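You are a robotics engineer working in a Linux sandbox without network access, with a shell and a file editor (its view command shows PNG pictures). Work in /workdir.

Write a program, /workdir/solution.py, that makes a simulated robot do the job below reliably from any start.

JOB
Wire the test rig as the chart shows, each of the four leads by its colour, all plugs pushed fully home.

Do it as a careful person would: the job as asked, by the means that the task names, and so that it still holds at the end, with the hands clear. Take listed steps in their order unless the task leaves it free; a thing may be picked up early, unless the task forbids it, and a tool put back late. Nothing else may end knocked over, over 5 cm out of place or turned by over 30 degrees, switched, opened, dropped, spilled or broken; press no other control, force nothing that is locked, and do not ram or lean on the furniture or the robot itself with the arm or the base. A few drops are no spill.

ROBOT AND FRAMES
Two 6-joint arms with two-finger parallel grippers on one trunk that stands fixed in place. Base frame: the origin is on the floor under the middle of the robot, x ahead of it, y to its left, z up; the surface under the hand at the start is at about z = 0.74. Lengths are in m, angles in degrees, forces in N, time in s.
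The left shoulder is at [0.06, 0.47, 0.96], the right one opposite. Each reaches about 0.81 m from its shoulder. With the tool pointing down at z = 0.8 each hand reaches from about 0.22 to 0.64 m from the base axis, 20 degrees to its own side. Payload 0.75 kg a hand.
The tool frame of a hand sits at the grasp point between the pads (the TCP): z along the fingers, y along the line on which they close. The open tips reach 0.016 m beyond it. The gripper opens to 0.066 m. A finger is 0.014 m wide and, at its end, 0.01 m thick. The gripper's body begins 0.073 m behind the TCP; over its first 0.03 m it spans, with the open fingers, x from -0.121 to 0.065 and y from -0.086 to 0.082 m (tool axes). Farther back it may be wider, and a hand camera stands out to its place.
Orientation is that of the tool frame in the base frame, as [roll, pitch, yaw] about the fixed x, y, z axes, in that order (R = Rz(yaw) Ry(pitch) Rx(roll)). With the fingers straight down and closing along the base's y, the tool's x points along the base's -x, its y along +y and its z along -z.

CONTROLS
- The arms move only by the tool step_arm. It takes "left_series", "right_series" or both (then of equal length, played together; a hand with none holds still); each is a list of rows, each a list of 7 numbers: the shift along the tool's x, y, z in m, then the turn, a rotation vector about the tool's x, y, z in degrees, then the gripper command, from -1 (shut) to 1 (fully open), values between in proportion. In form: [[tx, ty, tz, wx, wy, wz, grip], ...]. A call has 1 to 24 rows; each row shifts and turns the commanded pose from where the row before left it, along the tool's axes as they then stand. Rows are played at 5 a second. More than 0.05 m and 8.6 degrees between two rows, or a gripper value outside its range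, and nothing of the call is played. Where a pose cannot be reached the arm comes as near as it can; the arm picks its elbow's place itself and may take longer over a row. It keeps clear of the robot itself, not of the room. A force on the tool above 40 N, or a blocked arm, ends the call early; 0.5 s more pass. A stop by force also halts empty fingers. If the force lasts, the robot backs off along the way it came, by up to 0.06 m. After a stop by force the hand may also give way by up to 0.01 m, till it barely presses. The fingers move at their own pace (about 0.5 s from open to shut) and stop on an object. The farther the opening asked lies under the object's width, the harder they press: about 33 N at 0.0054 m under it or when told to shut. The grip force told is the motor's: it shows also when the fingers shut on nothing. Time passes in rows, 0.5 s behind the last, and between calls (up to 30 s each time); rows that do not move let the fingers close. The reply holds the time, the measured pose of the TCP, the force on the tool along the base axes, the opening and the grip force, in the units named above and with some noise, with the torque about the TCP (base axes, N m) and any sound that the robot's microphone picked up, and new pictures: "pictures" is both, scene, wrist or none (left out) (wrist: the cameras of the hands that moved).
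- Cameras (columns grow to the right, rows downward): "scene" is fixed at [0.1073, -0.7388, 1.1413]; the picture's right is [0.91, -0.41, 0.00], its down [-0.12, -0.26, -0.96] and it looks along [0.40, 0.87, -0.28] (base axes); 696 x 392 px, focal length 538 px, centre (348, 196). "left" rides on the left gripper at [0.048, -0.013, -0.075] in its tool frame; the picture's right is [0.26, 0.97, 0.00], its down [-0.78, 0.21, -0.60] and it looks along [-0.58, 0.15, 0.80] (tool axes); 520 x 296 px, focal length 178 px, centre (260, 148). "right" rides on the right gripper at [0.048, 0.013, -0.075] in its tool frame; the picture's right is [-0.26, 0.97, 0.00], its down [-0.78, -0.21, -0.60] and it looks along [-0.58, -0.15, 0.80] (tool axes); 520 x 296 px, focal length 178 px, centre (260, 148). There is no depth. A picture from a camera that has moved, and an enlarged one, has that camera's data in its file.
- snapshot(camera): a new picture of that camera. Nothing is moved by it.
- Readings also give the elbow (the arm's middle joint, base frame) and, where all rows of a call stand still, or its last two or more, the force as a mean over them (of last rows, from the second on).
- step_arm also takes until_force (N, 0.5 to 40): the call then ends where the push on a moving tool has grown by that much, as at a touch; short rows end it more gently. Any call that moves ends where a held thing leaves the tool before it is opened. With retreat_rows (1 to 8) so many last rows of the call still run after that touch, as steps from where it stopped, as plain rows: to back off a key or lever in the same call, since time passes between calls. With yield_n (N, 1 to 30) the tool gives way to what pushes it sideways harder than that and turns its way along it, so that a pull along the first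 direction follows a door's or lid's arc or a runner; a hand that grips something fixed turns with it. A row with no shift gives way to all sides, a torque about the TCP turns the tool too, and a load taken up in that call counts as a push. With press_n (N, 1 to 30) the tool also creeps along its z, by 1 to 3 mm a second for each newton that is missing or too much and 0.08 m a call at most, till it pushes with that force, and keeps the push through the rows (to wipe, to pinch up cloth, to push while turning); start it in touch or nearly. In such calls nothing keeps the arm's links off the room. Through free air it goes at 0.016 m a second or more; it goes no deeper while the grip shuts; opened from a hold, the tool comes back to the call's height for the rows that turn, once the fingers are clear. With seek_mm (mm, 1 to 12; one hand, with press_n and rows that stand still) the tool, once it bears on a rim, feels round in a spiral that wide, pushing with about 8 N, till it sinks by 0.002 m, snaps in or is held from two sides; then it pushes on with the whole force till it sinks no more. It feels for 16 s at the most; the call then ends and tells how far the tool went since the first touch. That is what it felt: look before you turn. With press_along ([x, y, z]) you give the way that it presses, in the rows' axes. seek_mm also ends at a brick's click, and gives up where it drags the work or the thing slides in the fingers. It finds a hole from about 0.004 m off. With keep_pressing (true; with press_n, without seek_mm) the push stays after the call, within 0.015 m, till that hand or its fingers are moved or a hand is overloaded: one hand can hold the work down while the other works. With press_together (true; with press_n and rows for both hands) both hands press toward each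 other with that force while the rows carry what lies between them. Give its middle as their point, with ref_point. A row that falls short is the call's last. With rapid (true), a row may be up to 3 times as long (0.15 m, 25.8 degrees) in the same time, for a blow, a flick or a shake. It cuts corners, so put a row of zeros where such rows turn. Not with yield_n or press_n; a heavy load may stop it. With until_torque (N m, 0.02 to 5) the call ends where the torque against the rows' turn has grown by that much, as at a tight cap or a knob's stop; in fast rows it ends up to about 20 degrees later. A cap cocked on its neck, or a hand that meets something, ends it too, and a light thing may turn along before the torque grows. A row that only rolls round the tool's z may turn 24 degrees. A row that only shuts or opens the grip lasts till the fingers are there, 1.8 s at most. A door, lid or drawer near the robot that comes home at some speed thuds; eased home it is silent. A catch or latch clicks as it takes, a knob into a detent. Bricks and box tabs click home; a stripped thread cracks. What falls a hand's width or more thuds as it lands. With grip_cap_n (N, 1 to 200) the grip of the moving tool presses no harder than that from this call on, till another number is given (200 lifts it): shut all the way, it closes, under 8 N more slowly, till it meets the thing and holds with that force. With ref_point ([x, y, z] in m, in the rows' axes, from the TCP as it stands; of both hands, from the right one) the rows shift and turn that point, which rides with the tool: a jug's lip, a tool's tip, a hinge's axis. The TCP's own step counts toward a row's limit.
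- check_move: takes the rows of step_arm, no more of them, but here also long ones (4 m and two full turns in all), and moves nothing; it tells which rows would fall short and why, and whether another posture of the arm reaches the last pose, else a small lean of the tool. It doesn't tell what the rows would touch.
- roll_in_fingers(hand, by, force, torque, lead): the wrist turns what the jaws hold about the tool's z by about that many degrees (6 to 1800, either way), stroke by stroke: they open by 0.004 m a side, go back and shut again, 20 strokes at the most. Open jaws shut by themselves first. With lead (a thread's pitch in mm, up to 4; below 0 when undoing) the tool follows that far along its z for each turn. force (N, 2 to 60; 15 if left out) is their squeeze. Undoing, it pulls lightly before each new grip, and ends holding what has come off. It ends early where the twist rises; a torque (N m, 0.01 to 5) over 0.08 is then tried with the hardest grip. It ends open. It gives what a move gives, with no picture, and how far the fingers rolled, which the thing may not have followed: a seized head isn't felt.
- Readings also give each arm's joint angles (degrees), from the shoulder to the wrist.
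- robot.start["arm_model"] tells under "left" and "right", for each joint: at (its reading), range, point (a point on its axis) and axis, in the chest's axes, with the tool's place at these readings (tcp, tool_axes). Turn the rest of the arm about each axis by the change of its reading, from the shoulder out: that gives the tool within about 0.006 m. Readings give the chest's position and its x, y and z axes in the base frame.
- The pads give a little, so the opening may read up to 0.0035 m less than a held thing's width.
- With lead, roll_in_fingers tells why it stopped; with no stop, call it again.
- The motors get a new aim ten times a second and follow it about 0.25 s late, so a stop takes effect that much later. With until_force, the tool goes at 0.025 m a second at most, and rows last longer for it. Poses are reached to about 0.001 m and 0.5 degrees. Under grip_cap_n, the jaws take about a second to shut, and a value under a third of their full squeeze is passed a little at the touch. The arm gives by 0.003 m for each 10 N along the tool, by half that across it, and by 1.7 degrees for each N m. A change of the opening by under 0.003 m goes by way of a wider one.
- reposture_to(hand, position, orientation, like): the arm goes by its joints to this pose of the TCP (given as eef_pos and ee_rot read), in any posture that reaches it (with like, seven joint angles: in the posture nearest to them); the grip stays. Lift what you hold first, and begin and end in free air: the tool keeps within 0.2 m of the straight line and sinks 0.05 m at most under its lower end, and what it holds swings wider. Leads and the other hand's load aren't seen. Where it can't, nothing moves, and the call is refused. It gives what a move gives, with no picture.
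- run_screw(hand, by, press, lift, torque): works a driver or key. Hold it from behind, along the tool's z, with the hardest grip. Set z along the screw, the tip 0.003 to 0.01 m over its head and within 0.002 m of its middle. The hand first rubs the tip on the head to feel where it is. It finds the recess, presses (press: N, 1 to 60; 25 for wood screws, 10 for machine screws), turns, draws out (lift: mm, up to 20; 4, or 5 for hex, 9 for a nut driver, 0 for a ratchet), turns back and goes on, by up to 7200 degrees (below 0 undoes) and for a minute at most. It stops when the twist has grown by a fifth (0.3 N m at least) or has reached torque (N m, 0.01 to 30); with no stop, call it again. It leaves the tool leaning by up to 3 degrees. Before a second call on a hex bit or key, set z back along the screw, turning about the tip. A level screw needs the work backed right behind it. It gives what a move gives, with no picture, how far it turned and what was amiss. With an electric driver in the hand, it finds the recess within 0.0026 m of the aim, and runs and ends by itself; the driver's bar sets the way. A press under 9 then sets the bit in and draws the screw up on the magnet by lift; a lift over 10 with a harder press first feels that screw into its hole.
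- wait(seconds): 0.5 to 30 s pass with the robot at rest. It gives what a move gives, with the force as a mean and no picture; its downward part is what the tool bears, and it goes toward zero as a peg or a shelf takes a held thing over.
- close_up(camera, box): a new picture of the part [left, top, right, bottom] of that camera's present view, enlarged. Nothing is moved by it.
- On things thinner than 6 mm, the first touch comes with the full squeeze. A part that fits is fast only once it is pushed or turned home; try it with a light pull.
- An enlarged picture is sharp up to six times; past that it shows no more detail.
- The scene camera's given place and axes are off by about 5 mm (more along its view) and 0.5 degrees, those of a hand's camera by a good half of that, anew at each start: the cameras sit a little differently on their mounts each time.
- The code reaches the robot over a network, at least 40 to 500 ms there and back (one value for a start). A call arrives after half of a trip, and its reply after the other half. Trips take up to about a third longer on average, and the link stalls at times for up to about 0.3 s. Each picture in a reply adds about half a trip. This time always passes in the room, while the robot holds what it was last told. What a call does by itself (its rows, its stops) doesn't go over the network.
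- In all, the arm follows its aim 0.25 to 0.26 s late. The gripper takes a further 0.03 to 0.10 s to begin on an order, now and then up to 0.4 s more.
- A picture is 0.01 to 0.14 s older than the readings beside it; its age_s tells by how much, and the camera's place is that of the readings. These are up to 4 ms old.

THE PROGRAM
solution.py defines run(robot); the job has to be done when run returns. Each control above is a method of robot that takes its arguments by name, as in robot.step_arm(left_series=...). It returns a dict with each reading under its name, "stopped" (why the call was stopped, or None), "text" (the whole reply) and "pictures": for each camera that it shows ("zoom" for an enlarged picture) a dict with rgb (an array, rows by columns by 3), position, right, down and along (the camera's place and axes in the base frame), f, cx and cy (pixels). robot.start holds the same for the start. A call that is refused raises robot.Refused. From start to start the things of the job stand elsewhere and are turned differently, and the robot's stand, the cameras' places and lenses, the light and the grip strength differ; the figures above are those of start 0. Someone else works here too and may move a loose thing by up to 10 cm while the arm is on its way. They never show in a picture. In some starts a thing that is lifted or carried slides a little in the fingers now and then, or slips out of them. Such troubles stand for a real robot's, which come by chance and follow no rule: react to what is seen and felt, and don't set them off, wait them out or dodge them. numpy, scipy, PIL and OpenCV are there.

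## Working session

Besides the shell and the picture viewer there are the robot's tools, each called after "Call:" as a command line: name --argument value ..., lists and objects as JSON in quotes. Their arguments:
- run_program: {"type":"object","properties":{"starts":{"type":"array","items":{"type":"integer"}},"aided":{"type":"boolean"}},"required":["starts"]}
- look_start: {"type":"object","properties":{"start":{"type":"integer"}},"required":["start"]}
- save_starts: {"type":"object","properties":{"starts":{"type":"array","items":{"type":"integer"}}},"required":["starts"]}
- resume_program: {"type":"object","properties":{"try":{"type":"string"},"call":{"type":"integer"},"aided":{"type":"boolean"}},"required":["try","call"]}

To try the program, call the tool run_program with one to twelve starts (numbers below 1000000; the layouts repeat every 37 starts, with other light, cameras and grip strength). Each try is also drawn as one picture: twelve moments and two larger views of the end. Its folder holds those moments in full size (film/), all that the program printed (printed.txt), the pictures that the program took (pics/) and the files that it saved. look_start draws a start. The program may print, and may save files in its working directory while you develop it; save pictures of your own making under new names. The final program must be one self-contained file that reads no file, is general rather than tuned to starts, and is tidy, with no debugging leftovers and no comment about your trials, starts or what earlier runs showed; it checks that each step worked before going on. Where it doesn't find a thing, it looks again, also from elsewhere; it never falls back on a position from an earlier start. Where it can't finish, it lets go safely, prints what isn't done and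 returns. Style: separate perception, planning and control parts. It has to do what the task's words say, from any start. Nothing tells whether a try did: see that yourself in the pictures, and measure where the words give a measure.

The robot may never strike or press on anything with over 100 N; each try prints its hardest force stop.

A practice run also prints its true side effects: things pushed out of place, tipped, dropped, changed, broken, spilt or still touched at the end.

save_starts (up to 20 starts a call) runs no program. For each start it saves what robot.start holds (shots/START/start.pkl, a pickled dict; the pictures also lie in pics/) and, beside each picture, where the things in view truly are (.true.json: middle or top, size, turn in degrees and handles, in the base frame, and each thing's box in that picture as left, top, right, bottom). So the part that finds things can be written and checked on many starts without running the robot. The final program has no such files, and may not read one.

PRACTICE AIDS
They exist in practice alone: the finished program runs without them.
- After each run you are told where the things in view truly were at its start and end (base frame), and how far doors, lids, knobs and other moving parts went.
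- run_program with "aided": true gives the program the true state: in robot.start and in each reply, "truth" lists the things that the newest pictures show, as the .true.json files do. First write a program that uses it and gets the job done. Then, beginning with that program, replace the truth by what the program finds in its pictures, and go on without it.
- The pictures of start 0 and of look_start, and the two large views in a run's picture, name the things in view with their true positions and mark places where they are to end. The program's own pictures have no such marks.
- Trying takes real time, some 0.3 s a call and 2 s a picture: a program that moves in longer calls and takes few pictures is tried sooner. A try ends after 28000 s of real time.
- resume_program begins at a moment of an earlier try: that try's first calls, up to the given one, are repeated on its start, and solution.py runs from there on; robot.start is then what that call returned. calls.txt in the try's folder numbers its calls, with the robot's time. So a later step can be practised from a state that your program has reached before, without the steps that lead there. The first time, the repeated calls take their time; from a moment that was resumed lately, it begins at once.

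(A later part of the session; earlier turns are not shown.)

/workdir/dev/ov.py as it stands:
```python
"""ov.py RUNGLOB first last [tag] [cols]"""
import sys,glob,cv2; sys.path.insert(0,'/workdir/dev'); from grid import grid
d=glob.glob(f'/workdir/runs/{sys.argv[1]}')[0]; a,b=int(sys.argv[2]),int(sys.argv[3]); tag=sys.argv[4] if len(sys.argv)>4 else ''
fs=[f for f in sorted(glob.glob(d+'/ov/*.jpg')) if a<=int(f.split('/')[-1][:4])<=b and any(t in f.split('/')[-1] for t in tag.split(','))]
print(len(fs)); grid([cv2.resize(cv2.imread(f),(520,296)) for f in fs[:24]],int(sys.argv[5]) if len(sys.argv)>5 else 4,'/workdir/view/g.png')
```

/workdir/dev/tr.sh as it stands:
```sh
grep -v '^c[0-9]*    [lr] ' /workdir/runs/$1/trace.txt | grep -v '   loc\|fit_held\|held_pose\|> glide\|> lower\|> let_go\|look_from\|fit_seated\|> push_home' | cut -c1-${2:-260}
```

View /workdir/runs/024_start1/film.png

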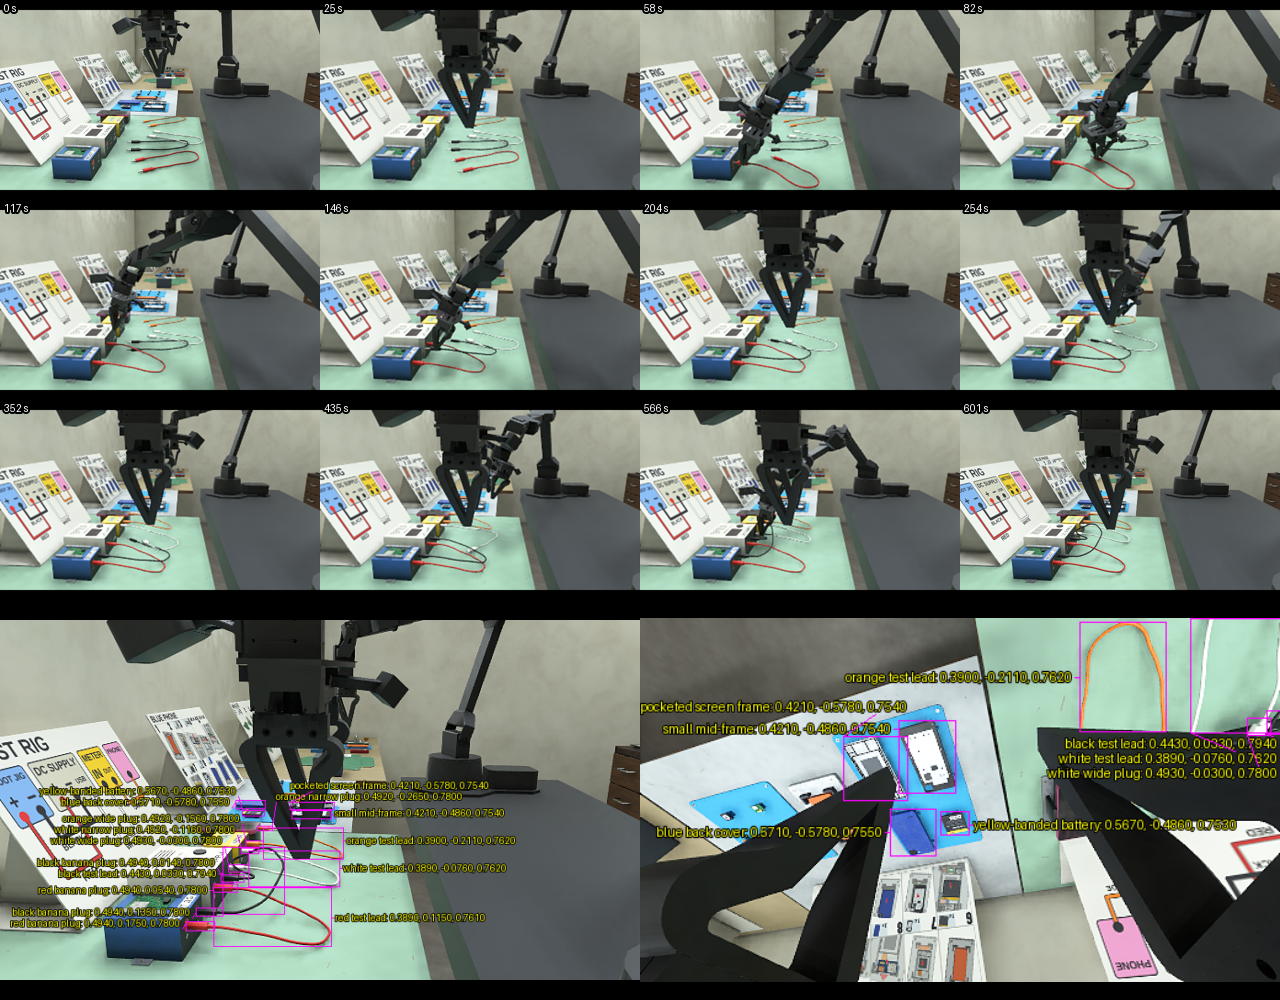

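```bash
cd /workdir; python dev/t16.py 024; grep -c 'push_home -> False' runs/024*/trace.txt | tr '\n' ' '; echo; grep -H '> reseat\|> drag\|> lay_down\|!!' runs/024*/trace.txt | cut -c10-150; for s in 1 6 15; do grep -B4 -A3 'passed its limit' runs/024_start$s/trace.txt | cut -c1-170; done
```

```text
banana 48 gap 0.16 0.24 end [ 0.9 -0.2 -1.8  2.4] [1.7 0.5 1.  0.6] corr [0.16, 0.46, -0.32, 0.01, -0.42]
   0.7 024_start15 BOOT JIG + [-11.7   0.2  -0.7   0.3] [ 4.9  0.1 -3.4  3.9] 4
   0.6 024_start10 BOOT JIG + [-12.2   0.4  -1.5   0.2] [ 4.2  0.6 -3.9  3. ] 4
   0.6 024_start10 DC SUPPLY + [-10.5   0.3  -1.   -0.2] [ 0.9  0.1 -3.4  2.8] 3
   0.6 /024_start3 BOOT JIG + [-11.7   0.2  -0.1  -0. ] [ 2.9  0.6 -2.4  2.2] 4
   0.5 024_start20 BOOT JIG + [-11.6   0.4  -0.8   0.1] [-0.7  0.1 -2.3  2.4] 3
   0.4 /024_start1 BOOT JIG + [-10.8   0.7  -0.1  -0.1] [-0.2  0.4 -2.   2.3] 3
wide 24 gap -0.24 0.1 end [ 0.6  0.2 -0.5  2.1] [1.1 0.5 0.8 0.4] corr [-0.31, 0.05, -0.21, 0.2, -0.39]
   -0.0 024_start15 DC SUPPLY USB [-6.4  0.7  1.   0.2] [ 0.5  0.8 -2.1  2.8] 2
   -0.1 024_start10 DC SUPPLY USB [-5.9 -0.6 -0.1  0.1] [-0.9 -0.3 -0.2  2.6] 2
   -0.1 024_start25 DC SUPPLY USB [-5.5  0.1 -0.2 -0.2] [-0.8  0.4 -0.2  2.1] 2
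   -0.1 024_start26 METER OUT [-6.5  0.6  0.9 -0. ] [1.  0.4 0.2 2.6] 2
   -0.1 /024_start3 DC SUPPLY USB [-6.3 -0.9 -0.1  0.1] [ 0.1 -0.5 -0.7  2. ] 2
   -0.2 /024_start1 METER OUT [-5.4  0.8 -0.4  0.2] [ 1.5  0.2 -0.7  2.2] 2
narrow 24 gap -0.1 0.2 end [ 0.7  0.1 -1.   2. ] [0.7 0.4 1.  0.4] corr [0.5, 0.2, -0.34, -0.21, -0.15]
   0.3 /024_start5 PHONE PORT [-4.7  0.9 -0.5  0.2] [ 0.8 -0.3 -1.1  1.4] 2
   0.2 024_start14 PHONE PORT [-3.3  0.5 -1.4  0.1] [ 1.4  0.5 -2.4  1.9] 2
   0.2 024_start23 PHONE PORT [-4.   0.2 -0.8  0.1] [ 0.7  0.1 -0.2  2.1] 2
   0.1 024_start10 PHONE PORT [-3.5  1.2 -0.6  0.1] [ 1.7  0.8 -1.2  1.8] 2
   0.1 024_start25 METER IN [-3.8  0.5 -0.3  0.3] [ 0.4 -0.1 -1.1  1.9] 2
   0.1 /024_start3 METER IN [-4.5 -0.6 -2.2  0.2] [ 2.4  0.3 -3.4  1.7] 2
runs/024_start1/trace.txt:5 runs/024_start10/trace.txt:2 runs/024_start13/trace.txt:0 runs/024_start14/trace.txt:0 runs/024_start15/trace.txt:1 runs/024_start20/trace.txt:1 runs/024_start23/trace.txt:0 runs/024_start25/trace.txt:1 runs/024_start26/trace.txt:0 runs/024_start3/trace.txt:1 runs/024_start5/trace.txt:0 runs/024_start6/trace.txt:0 
start1/trace.txt:c351 > drag right (-198.7,-101.3,2.1 y58 p-0.0 r0)
start10/trace.txt:c199 !! insert the left arm was stopped: stopped in row 11 (left hand): the held thing left the tool; the commanded pose is
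start13/trace.txt:c109 > lay_down right (-70.0,-80.0,4.0 y20 p-0.0 r0)
start14/trace.txt:c231 > lay_down left (-70.0,105.0,4.7 y0 p-0.0 r0)
start15/trace.txt:c271 !! pick the fingers came down on something
start15/trace.txt:c284 !! pick the fingers came down on something
start15/trace.txt:c304 > drag right (-166.8,-92.6,2.3 y-56 p-0.0 r0)
start20/trace.txt:c321 > lay_down left (-110.0,85.0,4.7 y0 p-0.0 r0)
start25/trace.txt:c279 > lay_down left (-70.0,205.0,4.7 y0 p-0.0 r0)
start26/trace.txt:c117 !! insert the left arm was stopped: stopped in row 14 (left hand): the held thing left the tool; the commanded pose is
start26/trace.txt:c228 !! insert the plug does not show in the fingers
start26/trace.txt:c229 > lay_down left (-70.0,44.0,4.7 y0 p-0.0 r0)
start3/trace.txt:c93 !! insert the left arm was stopped: stopped in row 12 (left hand): the held thing left the tool; the commanded pose is n
start3/trace.txt:c251 !! insert the left arm was stopped: stopped in row 12 (left hand): the held thing left the tool; the commanded pose is 
start6/trace.txt:c114 !! insert the left arm was stopped: stopped in row 11 (left hand): the held thing left the tool; the commanded pose is 
start6/trace.txt:c218 > lay_down left (-70.0,205.0,4.7 y0 p-0.0 r0)
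start6/trace.txt:c342 !! insert the left arm was stopped: stopped in row 10 (left hand): the held thing left the tool; the commanded pose is 
c399 > push_home right DC SUPPLY USB
c400    r 9 tip(6.5,-40.0,39.2 y0 p1.8 r-1) lead [-0.  -4.1 -7.3] F [-25.2 -16.8   4.6] o14.7 q-19/57  P16
c401    r 9 tip(7.5,-39.8,38.2 y1 p2.5 r-1) lead [-1.2 -3.9 -6.5] F [-15.9   2.1   6.6] o14.8 q-18/57  P19
c402    r 9 tip(8.9,-39.9,38.6 y1 p3.8 r-1) lead [-3.1 -3.5 -7.5] F [-34.6 -17.4  -2. ] o14.8 q-16/59  P21
c403    r 9 tip(8.6,-39.1,38.5 y1 p3.9 r-1) lead [0. 0. 0.] F [0.8 3.9 6.3] o14.8 q-16/59 {'stopped': 'stopped in row 7 (right hand): the force on the tool passed its lim
c404    r 3 tip(8.6,-39.1,38.5 y1 p3.9 r-1) lead [0. 0. 0.] F [2.8 3.9 3.8] o14.8 q-16/59 {'stopped': 'stopped in row 3 (right hand): the force on the tool changed by as 
c404 = push_home -> False
c404 > draw_back right DC SUPPLY USB
c149    r 1 tip(0.2,-126.1,40.8 y-0 p0.4 r0) lead [-0.7  3.2 -4.1] F [ -8.7 -10.5  -1. ] o11.2 q-28/56  
c150    r 1 tip(0.6,-125.4,40.5 y-0 p0.3 r0) lead [ 0.   2.4 -4.8] F [-8.5 -9.8 -0.5] o11.2 q-28/56  
c151    r 1 tip(1.4,-125.3,40.8 y-0 p0.1 r0) lead [ 2.9 -0.5 -6. ] F [-13.6 -13.9   2. ] o11.2 q-28/56  
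c151 > push_home right METER IN
c152    r 9 tip(6.3,-125.5,41.3 y0 p1.4 r-0) lead [0. 0. 0.] F [-3.6 -3.7  4.3] o11.7 q-26/59 {'stopped': 'stopped in row 9 (right hand): the force on the tool passed its
c153    r 9 tip(5.6,-124.9,40.3 y-0 p3.0 r-1) lead [0. 0. 0.] F [-3.7 -2.5  3.7] o11.7 q-25/62 {'stopped': 'stopped in row 5 (right hand): the force on the tool passed it
c154    r 3 tip(5.7,-125.3,40.9 y-0 p2.9 r-1) lead [0. 0. 0.] F [0.9 4.1 3.4] o11.7 q-25/62 {'stopped': 'stopped in row 2 (right hand): the force on the tool changed by a
c154 = push_home -> True
c154 > let_go right
c170    l 9 tip(15.7,42.7,39.7 y-0 p1.3 r1) lead [-12.3   3.6  -4.8] F [-14.8   5.2   6.1] o8.5 q-16/66 {'heard': 'snap'} P16
c171    l 9 tip(18.2,43.0,37.4 y-1 p3.0 r1) lead [-15.2   2.9  -3.5] F [-30.4  17.9   1.5] o8.9 q-14/68  P16
c172    l 9 tip(19.8,42.6,37.3 y-1 p3.1 r1) lead [-16.8   2.9  -3.3] F [-17.6   0.8   3.6] o8.8 q-14/68  P16
c173    l 9 tip(23.3,42.6,38.1 y-2 p3.7 r1) lead [-20.3   2.7  -4.4] F [-33.3  16.8  -2.3] o8.8 q-13/70  P16
c174    l 9 tip(22.6,42.8,37.6 y-1 p4.1 r1) lead [0. 0. 0.] F [ 2.9 -4.3  7.9] o8.8 q-13/71 {'stopped': 'stopped in row 7 (left hand): the force on the tool passed its li
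c175    l 3 tip(22.3,43.2,37.0 y-1 p4.2 r1) lead [0. 0. 0.] F [ 0.6 -1.5  3.7] o8.8 q-13/71 {'stopped': 'stopped in row 2 (left hand): the force on the tool changed by as
c175 = push_home -> True
c175 > let_go left
```

```bash
cd /workdir; sh dev/tr.sh 024_start1 200 | grep -v 'loose_plugs\|look_closer\|= plan ->' ; awk '/^c(39[2-9]|40[0-9]|41[0-9]|42[0-9]) /' runs/024_start1/trace.txt | cut -c1-150
```

```text
c0 mount left True [ 47.1 -14.  -77.9]
c0 mount right True [ 44.7  10.6 -72.5]
c11 = choose_move -> [rb(-125.2,134.6,4.5 y29 p0.2 r0) s1.00 room20/20, BOOT JIG +, False]
c15 > pick left rb(-124.8,133.7,4.8 y29 p0.0 r-1) s1.00 room20/20 (-19.0,0.0,12.8 y180 p25.0 r180)
c28 > insert left BOOT JIG +
c49 = push_home -> True
c54 = choose_move -> [rb(-85.5,57.2,4.5 y-33 p0.2 r0) s0.99 room20/20, DC SUPPLY +, False]
c57 > pick left rb(-85.6,55.9,4.8 y-35 p0.0 r-2) s1.00 room20/20 (-19.0,0.0,12.8 y180 p20.0 r180)
c69 > insert left DC SUPPLY +
c91 = push_home -> True
c96 = choose_move -> [bb(-65.6,5.5,4.6 y11 p0.2 r-0) s1.00 room20/20, BOOT JIG -, False]
c99 > pick left bb(-65.5,6.3,4.7 y11 p0.2 r-2) s1.00 room20/20 (-19.0,0.0,12.8 y180 p25.0 r180)
c116 > insert left BOOT JIG -
c138 = push_home -> False
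c138 > draw_back left BOOT JIG -
c161 = push_home -> True
c166 = choose_move -> [on(-62.5,-284.4,3.2 y33 p0.2 r0) s1.00 room20/20, PHONE PORT, False]
c170 > pick right on(-61.9,-284.2,3.0 y34 p0.4 r-0) s1.00 room20/20 (-19.0,0.0,13.6 y180 p10.0 r180)
c183 > insert right PHONE PORT
c202 = push_home -> True
c207 = choose_move -> [wn(-120.9,-170.5,3.3 y-29 p-0.0 r0) s0.90 room20/20, METER IN, False]
c210 > pick right wn(-122.2,-170.6,3.3 y-29 p0.3 r0) s0.99 room20/20 (-19.0,0.0,14.1 y180 p25.0 r180)
c223 > insert right METER IN
c247 = push_home -> True
c252 = choose_move -> [ow(-97.5,-230.7,4.1 y29 p-0.0 r-0) s0.98 room20/20, METER OUT, False]
c255 > pick right ow(-97.2,-230.6,3.8 y28 p0.0 r-1) s1.00 room20/20 (-19.0,0.0,12.9 y180 p10.0 r180)
c267 > insert right METER OUT
c290 = push_home -> True
c296 = choose_move -> [bb(-45.3,-80.2,4.6 y-34 p0.2 r-0) s1.00 room20/20 under-white, DC SUPPLY -, False]
c300 > pick left bb(-44.8,-80.4,4.6 y-34 p0.4 r-1) s1.00 room20/20 (-19.0,0.0,12.5 y180 p35.0 r180)
c310 > insert left DC SUPPLY -
c331 = push_home -> True
c336 = choose_move -> [ww(-23.5,-8.9,4.1 y-21 p-0.1 r0) s0.88 room7/20 under-black, DC SUPPLY USB, False]
c336 = plan_relay -> None
c336 = plan_drag -> grasp right lean-5 back19 ease6 wc(-166.0,-21.4,2.2 y37 p-0.0 r0) s1.00 room20/20 to (-198.7,-101.3,2.1 y58 p-0.0 r0)
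c339 > pick right wc(-166.0,-21.4,2.2 y37 p-0.0 r0) s1.00 room20/20 (-19.0,0.0,14.3 y180 p-5.0 r180)
c351 > drag right (-198.7,-101.3,2.1 y58 p-0.0 r0)
c363 = choose_move -> [ww(-125.0,8.5,4.0 y53 p0.0 r-0) s0.81 room20/20, DC SUPPLY USB, False]
c366 > pick right ww(-126.0,8.0,3.8 y53 p-0.1 r-1) s0.99 room20/20 (-19.0,0.0,13.4 y180 p20.0 r180)
c381 > insert right DC SUPPLY USB
c404 = push_home -> False
c404 > draw_back right DC SUPPLY USB
c426 = push_home -> False
c426 > draw_back right DC SUPPLY USB
c450 = push_home -> False
c450 > draw_back right DC SUPPLY USB
c476 = push_home -> False
c476 > draw_back right DC SUPPLY USB
c498 = push_home -> True
c500 > inspect .
c504 = gaps -> {'BOOT JIG +': 0.4, 'BOOT JIG -': 0.1}
c507 = gaps -> {'DC SUPPLY +': 0.3, 'DC SUPPLY -': 0.1, 'DC SUPPLY USB': -0.3}
c511 = gaps -> {'METER IN': -0.1, 'METER OUT': -0.2}
c514 = gaps -> {'PHONE PORT': -0.0}
c392    fit_held 0.90 83
c392 = held_pose -> (-13.1,-0.1,18.4 y-180 p-21.6 r179)
c392 > glide right DC SUPPLY USB [0. 0.] 0.0025
c393    r 1 tip(-4.3,-41.9,39.3 y-0 p0.3 r-0) lead [-0.1 -5.8 -7.3] F [-0.7 -0.8  1.3] o14.7 q-21/53  
c394    r 1 tip(-1.6,-38.8,42.8 y0 p-0.3 r0) lead [ 2.9 -3.7 -5.3] F [-5.9 -6.8  0.9] o14.7 q-22/53  
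c395    r 1 tip(-1.7,-40.0,40.8 y0 p-0.0 r-0) lead [ 1.4 -4.2 -5.4] F [-5.2 -5.3  0.8] o14.7 q-21/53  
c396    r 1 tip(-0.6,-40.0,40.4 y-0 p0.3 r0) lead [ 1.9 -4.3 -6. ] F [-5.9 -7.   2. ] o14.7 q-21/53  
c397    r 1 tip(0.9,-39.9,39.9 y-0 p0.2 r0) lead [ 2.9 -5.  -6. ] F [-8.2 -5.8  2.7] o14.7 q-21/53  
c398    r 1 tip(1.4,-39.2,40.3 y0 p0.0 r-0) lead [ 3.9 -5.8 -7. ] F [-4.7 -2.   2.2] o14.7 q-21/54  
c399    r 1 tip(2.7,-39.5,39.6 y-0 p-0.1 r0) lead [ 4.5 -5.  -6.9] F [-7.3 -3.6  6.7] o14.7 q-21/53  
c399 > push_home right DC SUPPLY USB
c400    r 9 tip(6.5,-40.0,39.2 y0 p1.8 r-1) lead [-0.  -4.1 -7.3] F [-25.2 -16.8   4.6] o14.7 q-19/57  P16
c401    r 9 tip(7.5,-39.8,38.2 y1 p2.5 r-1) lead [-1.2 -3.9 -6.5] F [-15.9   2.1   6.6] o14.8 q-18/57  P19
c402    r 9 tip(8.9,-39.9,38.6 y1 p3.8 r-1) lead [-3.1 -3.5 -7.5] F [-34.6 -17.4  -2. ] o14.8 q-16/59  P21
c403    r 9 tip(8.6,-39.1,38.5 y1 p3.9 r-1) lead [0. 0. 0.] F [0.8 3.9 6.3] o14.8 q-16/59 {'stopped': 'stopped in row 7 (right hand): the force on the
c404    r 3 tip(8.6,-39.1,38.5 y1 p3.9 r-1) lead [0. 0. 0.] F [2.8 3.9 3.8] o14.8 q-16/59 {'stopped': 'stopped in row 3 (right hand): the force on the
c404 = push_home -> False
c404 > draw_back right DC SUPPLY USB
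c405    r 4 tip(-11.4,-40.3,37.0 y1 p4.1 r-1) lead [ 0.2  4.4 15.5] F [ 6.8  7.7 -1.9] o14.7 q-17/57  
c406    r 2 tip(-18.0,-39.0,50.8 y0 p0.2 r0) lead [ 0.5  3.9 14.7] F [ 5.5  8.2 -2.5] o14.7 q-21/53  
c407    r 1 tip(-18.0,-38.9,51.3 y0 p0.2 r0) lead [ 0.5  3.8 14.2] F [ 5.6  7.9 -2.2] o14.7 q-21/53  
c407    loc 0.80 218 [ 0.2 -0.5 -0.1  0.   0.   0. ]
c408    fit_held 0.86 83
c408 = held_pose -> (-11.9,-0.2,17.1 y-179 p-19.0 r179)
c408 > glide right DC SUPPLY USB [0. 0.] -0.0060
c409    r 1 tip(-15.0,-41.1,52.1 y0 p-1.1 r0) lead [ 0.   1.8 -8.1] F [-5.2 -6.5 -0.5] o14.7 q-19/54  
c410    r 1 tip(-12.9,-38.9,47.2 y-0 p0.0 r0) lead [ 0.9  1.1 -7. ] F [-5.9 -5.9  1.1] o14.7 q-18/55  
c411    r 1 tip(-8.1,-39.4,44.8 y-0 p0.0 r-0) lead [ 0.8  1.2 -6.4] F [-5.9 -7.7  0.9] o14.7 q-18/56  
c412    r 1 tip(-5.4,-39.2,44.9 y-0 p0.0 r0) lead [ 0.1  0.9 -7.1] F [-5.8 -7.7  0.8] o14.7 q-18/56  
c413    r 1 tip(-5.1,-38.8,45.5 y-0 p-0.1 r0) lead [-0.2  0.5 -7.7] F [-5.  -7.3  1.4] o14.7 q-18/56  
c413    loc 0.79 192 [-0.6  0.5 -0.3  0.   0.1 -0. ]
c414    fit_held 0.93 90
c414 = held_pose -> (-12.1,-0.3,17.3 y-179 p-19.1 r179)
c414 > glide right DC SUPPLY USB [0. 0.] 0.0025
c415    r 1 tip(-4.0,-38.2,41.6 y0 p0.1 r1) lead [ -2.5  -2.4 -10.2] F [2.3 2.6 1.4] o14.7 q-18/55  
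c416    r 1 tip(-4.0,-40.6,41.9 y-0 p0.3 r-0) lead [ 1.4 -0.  -5.7] F [-6.8 -8.9  0.6] o14.7 q-18/56  
c417    r 1 tip(-4.2,-38.6,40.8 y0 p-0.0 r-0) lead [ 4.3 -0.  -5. ] F [-6.8 -5.1  2.5] o14.7 q-18/56  
c418    r 1 tip(-3.8,-37.4,40.5 y0 p-0.1 r0) lead [ 5.3 -1.6 -4.9] F [-6.1 -3.1  1.3] o14.7 q-18/55  
c419    r 1 tip(-3.3,-37.5,40.4 y0 p-0.0 r0) lead [ 8.  -4.  -4.4] F [-7.1 -3.5  0.8] o14.7 q-18/55  
c420    r 1 tip(-3.2,-39.9,40.1 y0 p0.2 r-0) lead [ 8.4 -4.8 -3.8] F [-8.6 -7.   0.7] o14.7 q-18/56  
c421    r 1 tip(-2.8,-39.6,39.0 y0 p0.2 r-0) lead [10.2 -3.7 -1.8] F [-14.  -10.6   1.8] o14.7 q-18/56  
c422    r 1 tip(-2.4,-39.9,38.3 y0 p0.4 r-0) lead [11.6 -3.8 -0.2] F [-12.4  -6.1   0.1] o14.7 q-18/56  
c423    r 1 tip(-2.2,-39.6,38.4 y0 p0.3 r-0) lead [13.5 -4.2  0.9] F [-12.3  -5.6   0.3] o14.7 q-18/56  
c424    r 1 tip(-2.4,-38.9,38.8 y-0 p0.4 r0) lead [15.5 -5.3  1.5] F [-18.  -10.6   0.3] o14.7 q-18/56  
c424 > push_home right DC SUPPLY USB
c425    r 9 tip(-2.0,-34.1,37.7 y-0 p0.8 r0) lead [15.  -9.9  2.4] F [-23.  -11.9   2.1] o14.7 q-17/57  P16
c426    r 3 tip(-3.3,-33.1,37.2 y-0 p1.2 r0) lead [0. 0. 0.] F [-2.3 -1.7  0.9] o14.7 q-17/58 {'stopped': 'stopped in row 3 (right hand): the force on
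c426 = push_home -> False
c426 > draw_back right DC SUPPLY USB
c427    r 3 tip(-12.6,-35.6,35.7 y-0 p0.8 r0) lead [-1.6  5.7 15.8] F [ 6.6  7.7 -2.2] o14.7 q-17/55  
c428    r 3 tip(-17.9,-40.9,51.4 y-0 p-0.1 r-0) lead [-0.1  4.1 15.2] F [ 6.2  7.7 -2.5] o14.7 q-19/55  
c429    r 1 tip(-18.0,-41.1,51.9 y-0 p-0.1 r-0) lead [ 0.1  4.3 14.7] F [ 6.5  7.4 -1.8] o14.7 q-19/55  
c429    loc 0.77 201 [ 0.4 -0.4  0.3  0.1 -0.1  0. ]
```

```bash
cd /workdir; python dev/ov.py '024_start1' 100 520 find 4
```

```text
11
```

View /workdir/view/g.png

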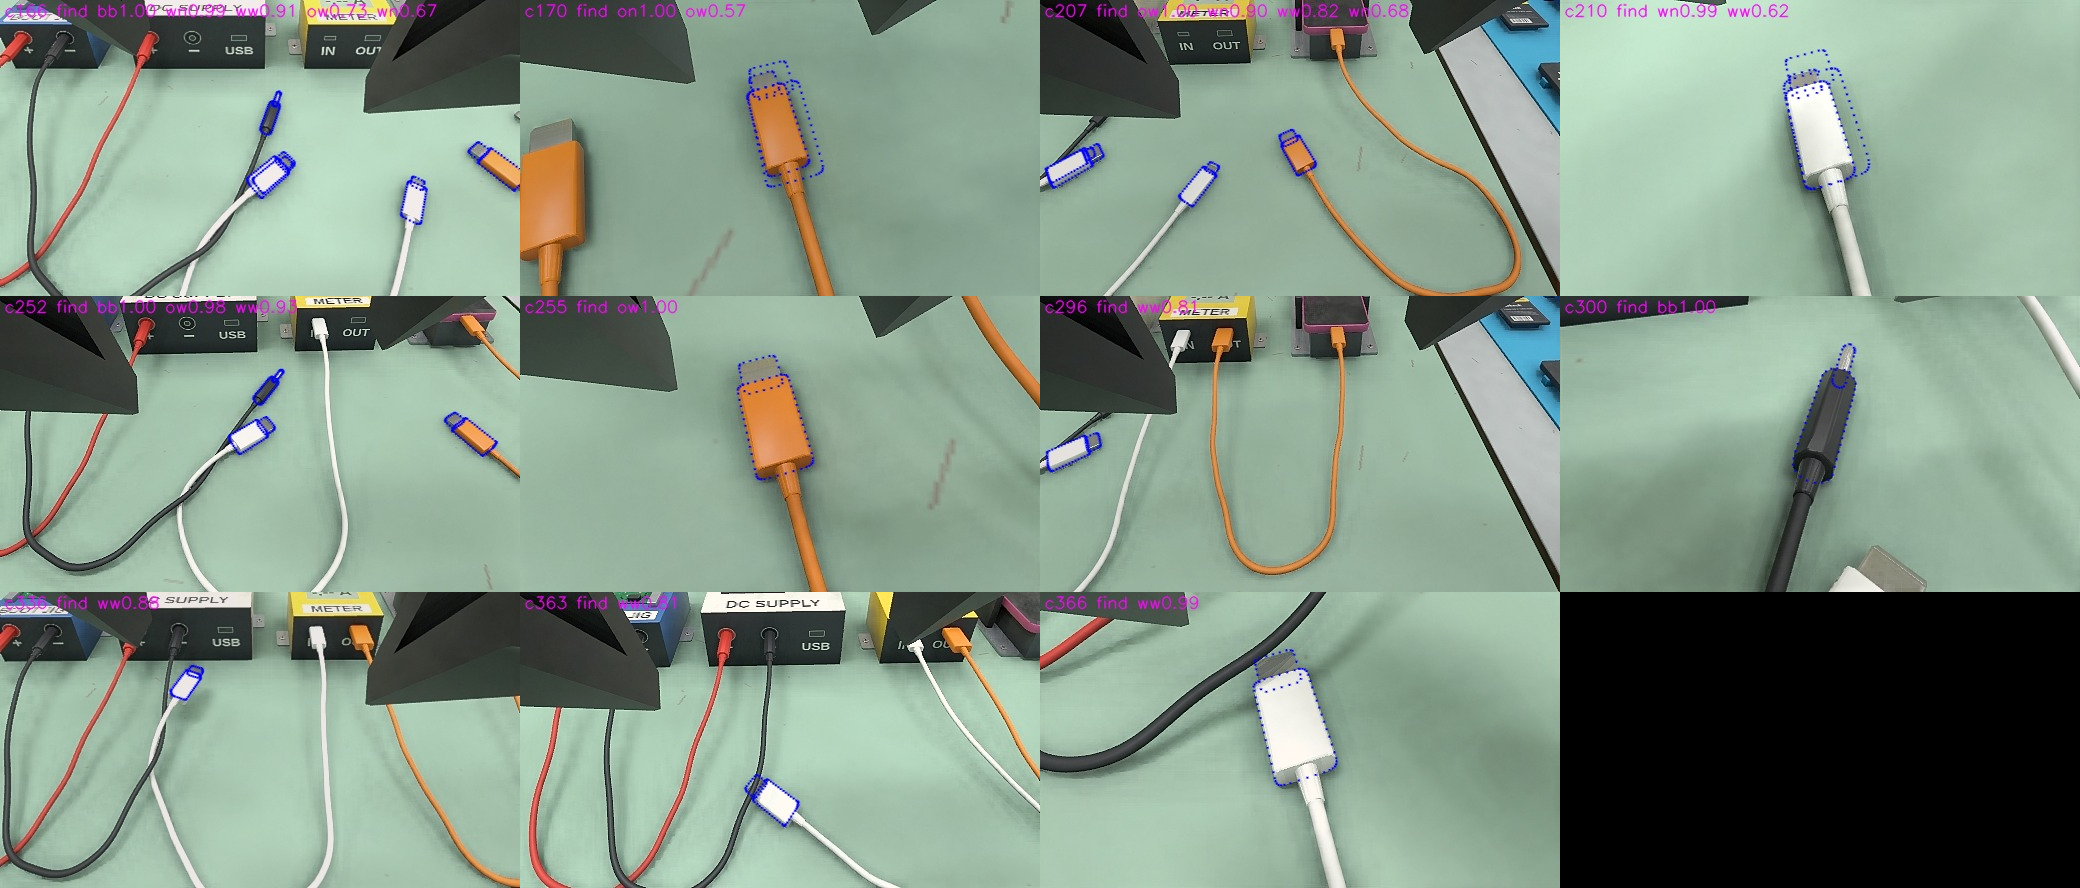

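```bash
cd /workdir; python dev/ov.py '024_start1' 380 520 fit_held,locate 4;  awk '/^c(44[0-9]|45[01]|47[0-6]|49[0-9]) /' runs/024_start1/trace.txt | cut -c1-150
```

```text
27
c440    r 1 tip(-3.4,-42.8,41.2 y-0 p0.3 r-1) lead [ 4.3 -1.9 -5.3] F [-9.  -8.6  0.9] o14.7 q-18/56  
c441    r 1 tip(-2.6,-38.6,40.1 y0 p0.1 r0) lead [ 5.  -1.7 -3.7] F [-7.  -3.2  0.6] o14.7 q-18/55  
c442    r 1 tip(-2.4,-38.2,40.2 y0 p0.0 r0) lead [ 5.7 -4.4 -3.1] F [-7.3 -4.7  0.3] o14.7 q-18/55  
c443    r 1 tip(-2.7,-40.9,39.7 y0 p0.3 r-0) lead [ 7.4 -3.2 -1.8] F [-9.8 -5.1  0.8] o14.7 q-18/56  
c444    r 1 tip(-2.2,-40.6,39.5 y-0 p0.5 r-0) lead [ 9.6 -1.6 -0.3] F [-14.4 -11.    0.4] o14.7 q-18/56  
c445    r 1 tip(-1.6,-38.7,40.5 y0 p0.1 r0) lead [11.8 -3.5  0.1] F [-13.6  -7.    0.4] o14.7 q-18/55  
c446    r 1 tip(-1.5,-39.1,39.6 y0 p0.1 r-0) lead [13.1 -4.2  1.3] F [-13.7  -7.4   0.6] o14.7 q-18/55  
c447    r 1 tip(-1.5,-39.1,39.6 y0 p0.1 r-0) lead [14.8 -4.9  2.1] F [-14.4  -7.5   0.5] o14.7 q-18/55  
c448    r 1 tip(-1.2,-38.8,39.6 y0 p0.1 r-0) lead [16.1 -6.   2.8] F [-16.   -9.1   1.1] o14.7 q-18/56  
c448 > push_home right DC SUPPLY USB
c449    r 9 tip(-0.8,-34.3,39.2 y0 p0.7 r0) lead [ 15.5 -10.2   2.9] F [-24.6 -13.4   1.6] o14.7 q-17/57  P16
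c450    r 3 tip(-3.1,-31.4,38.5 y0 p0.9 r0) lead [0. 0. 0.] F [0.8 4.  0.5] o14.7 q-17/57 {'stopped': 'stopped in row 2 (right hand): the force on the
c450 = push_home -> False
c450 > draw_back right DC SUPPLY USB
c451    r 3 tip(-12.8,-34.0,38.8 y0 p0.6 r-0) lead [-1.3  5.6 14. ] F [ 5.8  8.4 -1.9] o14.7 q-18/56  
c470    r 1 tip(0.3,-41.8,36.4 y-0 p0.4 r-0) lead [5.1 3.2 0. ] F [-12.2 -10.2   1.5] o14.7 q-18/56  
c471    r 1 tip(0.2,-41.9,35.8 y-0 p0.4 r-0) lead [6.7 4.5 1.5] F [-17.  -14.4   2.3] o14.7 q-18/56  
c472    r 1 tip(-0.2,-41.1,35.5 y-0 p0.4 r-0) lead [ 6.1  0.4 -3.4] F [-10.3  -6.6   2.8] o14.7 q-18/56  
c473    r 1 tip(0.7,-39.6,34.3 y0 p0.2 r0) lead [ 6.9 -1.2 -3. ] F [-12.8  -7.2   2.1] o14.7 q-18/55  
c474    r 1 tip(0.0,-36.8,33.8 y1 p-0.1 r0) lead [11.7 -0.7  1.7] F [-20.1 -13.7   1.9] o14.7 q-18/55  
c474 > push_home right DC SUPPLY USB
c475    r 9 tip(0.7,-37.3,33.4 y1 p0.5 r0) lead [10.9 -0.1  1.9] F [-24.8 -13.5   3.5] o14.7 q-17/56  P16
c476    r 3 tip(-0.4,-36.3,33.0 y1 p0.7 r-0) lead [0. 0. 0.] F [-1.3 -0.2  0.7] o14.7 q-17/56 {'stopped': 'stopped in row 2 (right hand): the force on
c476 = push_home -> False
c476 > draw_back right DC SUPPLY USB
c490    r 1 tip(-3.5,-39.2,41.6 y0 p0.1 r-0) lead [ 0.6 -0.8 -7.8] F [-3.8 -3.4  1. ] o14.7 q-18/56  
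c491    r 1 tip(-3.0,-39.2,40.4 y0 p0.2 r0) lead [ 2.  -0.5 -7.4] F [-8.5 -7.4  1.4] o14.7 q-18/56  
c492    r 1 tip(-1.4,-39.4,40.3 y0 p-0.0 r-0) lead [ 2.7 -0.7 -6.5] F [-6.1 -6.7  0.9] o14.7 q-18/56  
c493    r 1 tip(1.1,-39.6,40.1 y-0 p-0.2 r-0) lead [ 1.9  1.6 -7.1] F [ -7.7 -10.3   4.6] o14.7 q-18/56  
c494    r 1 tip(1.2,-39.3,40.3 y-0 p0.0 r0) lead [ 2.4  0.2 -8.4] F [-11.2 -11.3   6.1] o14.7 q-18/56  
c495    r 1 tip(1.1,-38.6,40.6 y-0 p0.2 r0) lead [ 3.8 -0.4 -9.8] F [-13.7 -13.7   6.6] o14.7 q-17/56  
c495 > push_home right DC SUPPLY USB
c496    r 9 tip(9.6,-40.0,40.0 y0 p1.5 r-0) lead [-5.2  1.4 -9.7] F [-22.4 -15.1   3. ] o14.7 q-16/59 {'heard': 'snap'} P16
c497    r 9 tip(9.6,-39.8,40.5 y1 p2.2 r-0) lead [ -5.5   1.5 -10.5] F [-15.6  -2.3   4.7] o14.7 q-15/60  P16
c498    r 3 tip(9.5,-39.4,41.2 y0 p2.1 r-0) lead [0. 0. 0.] F [0.4 1.5 2.8] o14.7 q-15/60 {'stopped': 'stopped in row 2 (right hand): the force on the
c498 = push_home -> True
c498 > let_go right
c499    r 1 tip(10.2,-38.8,40.7 y1 p2.1 r0) lead [-0.7 -0.4  0.4] F [5.  4.2 0.5] o25.0 q-15/59  
```

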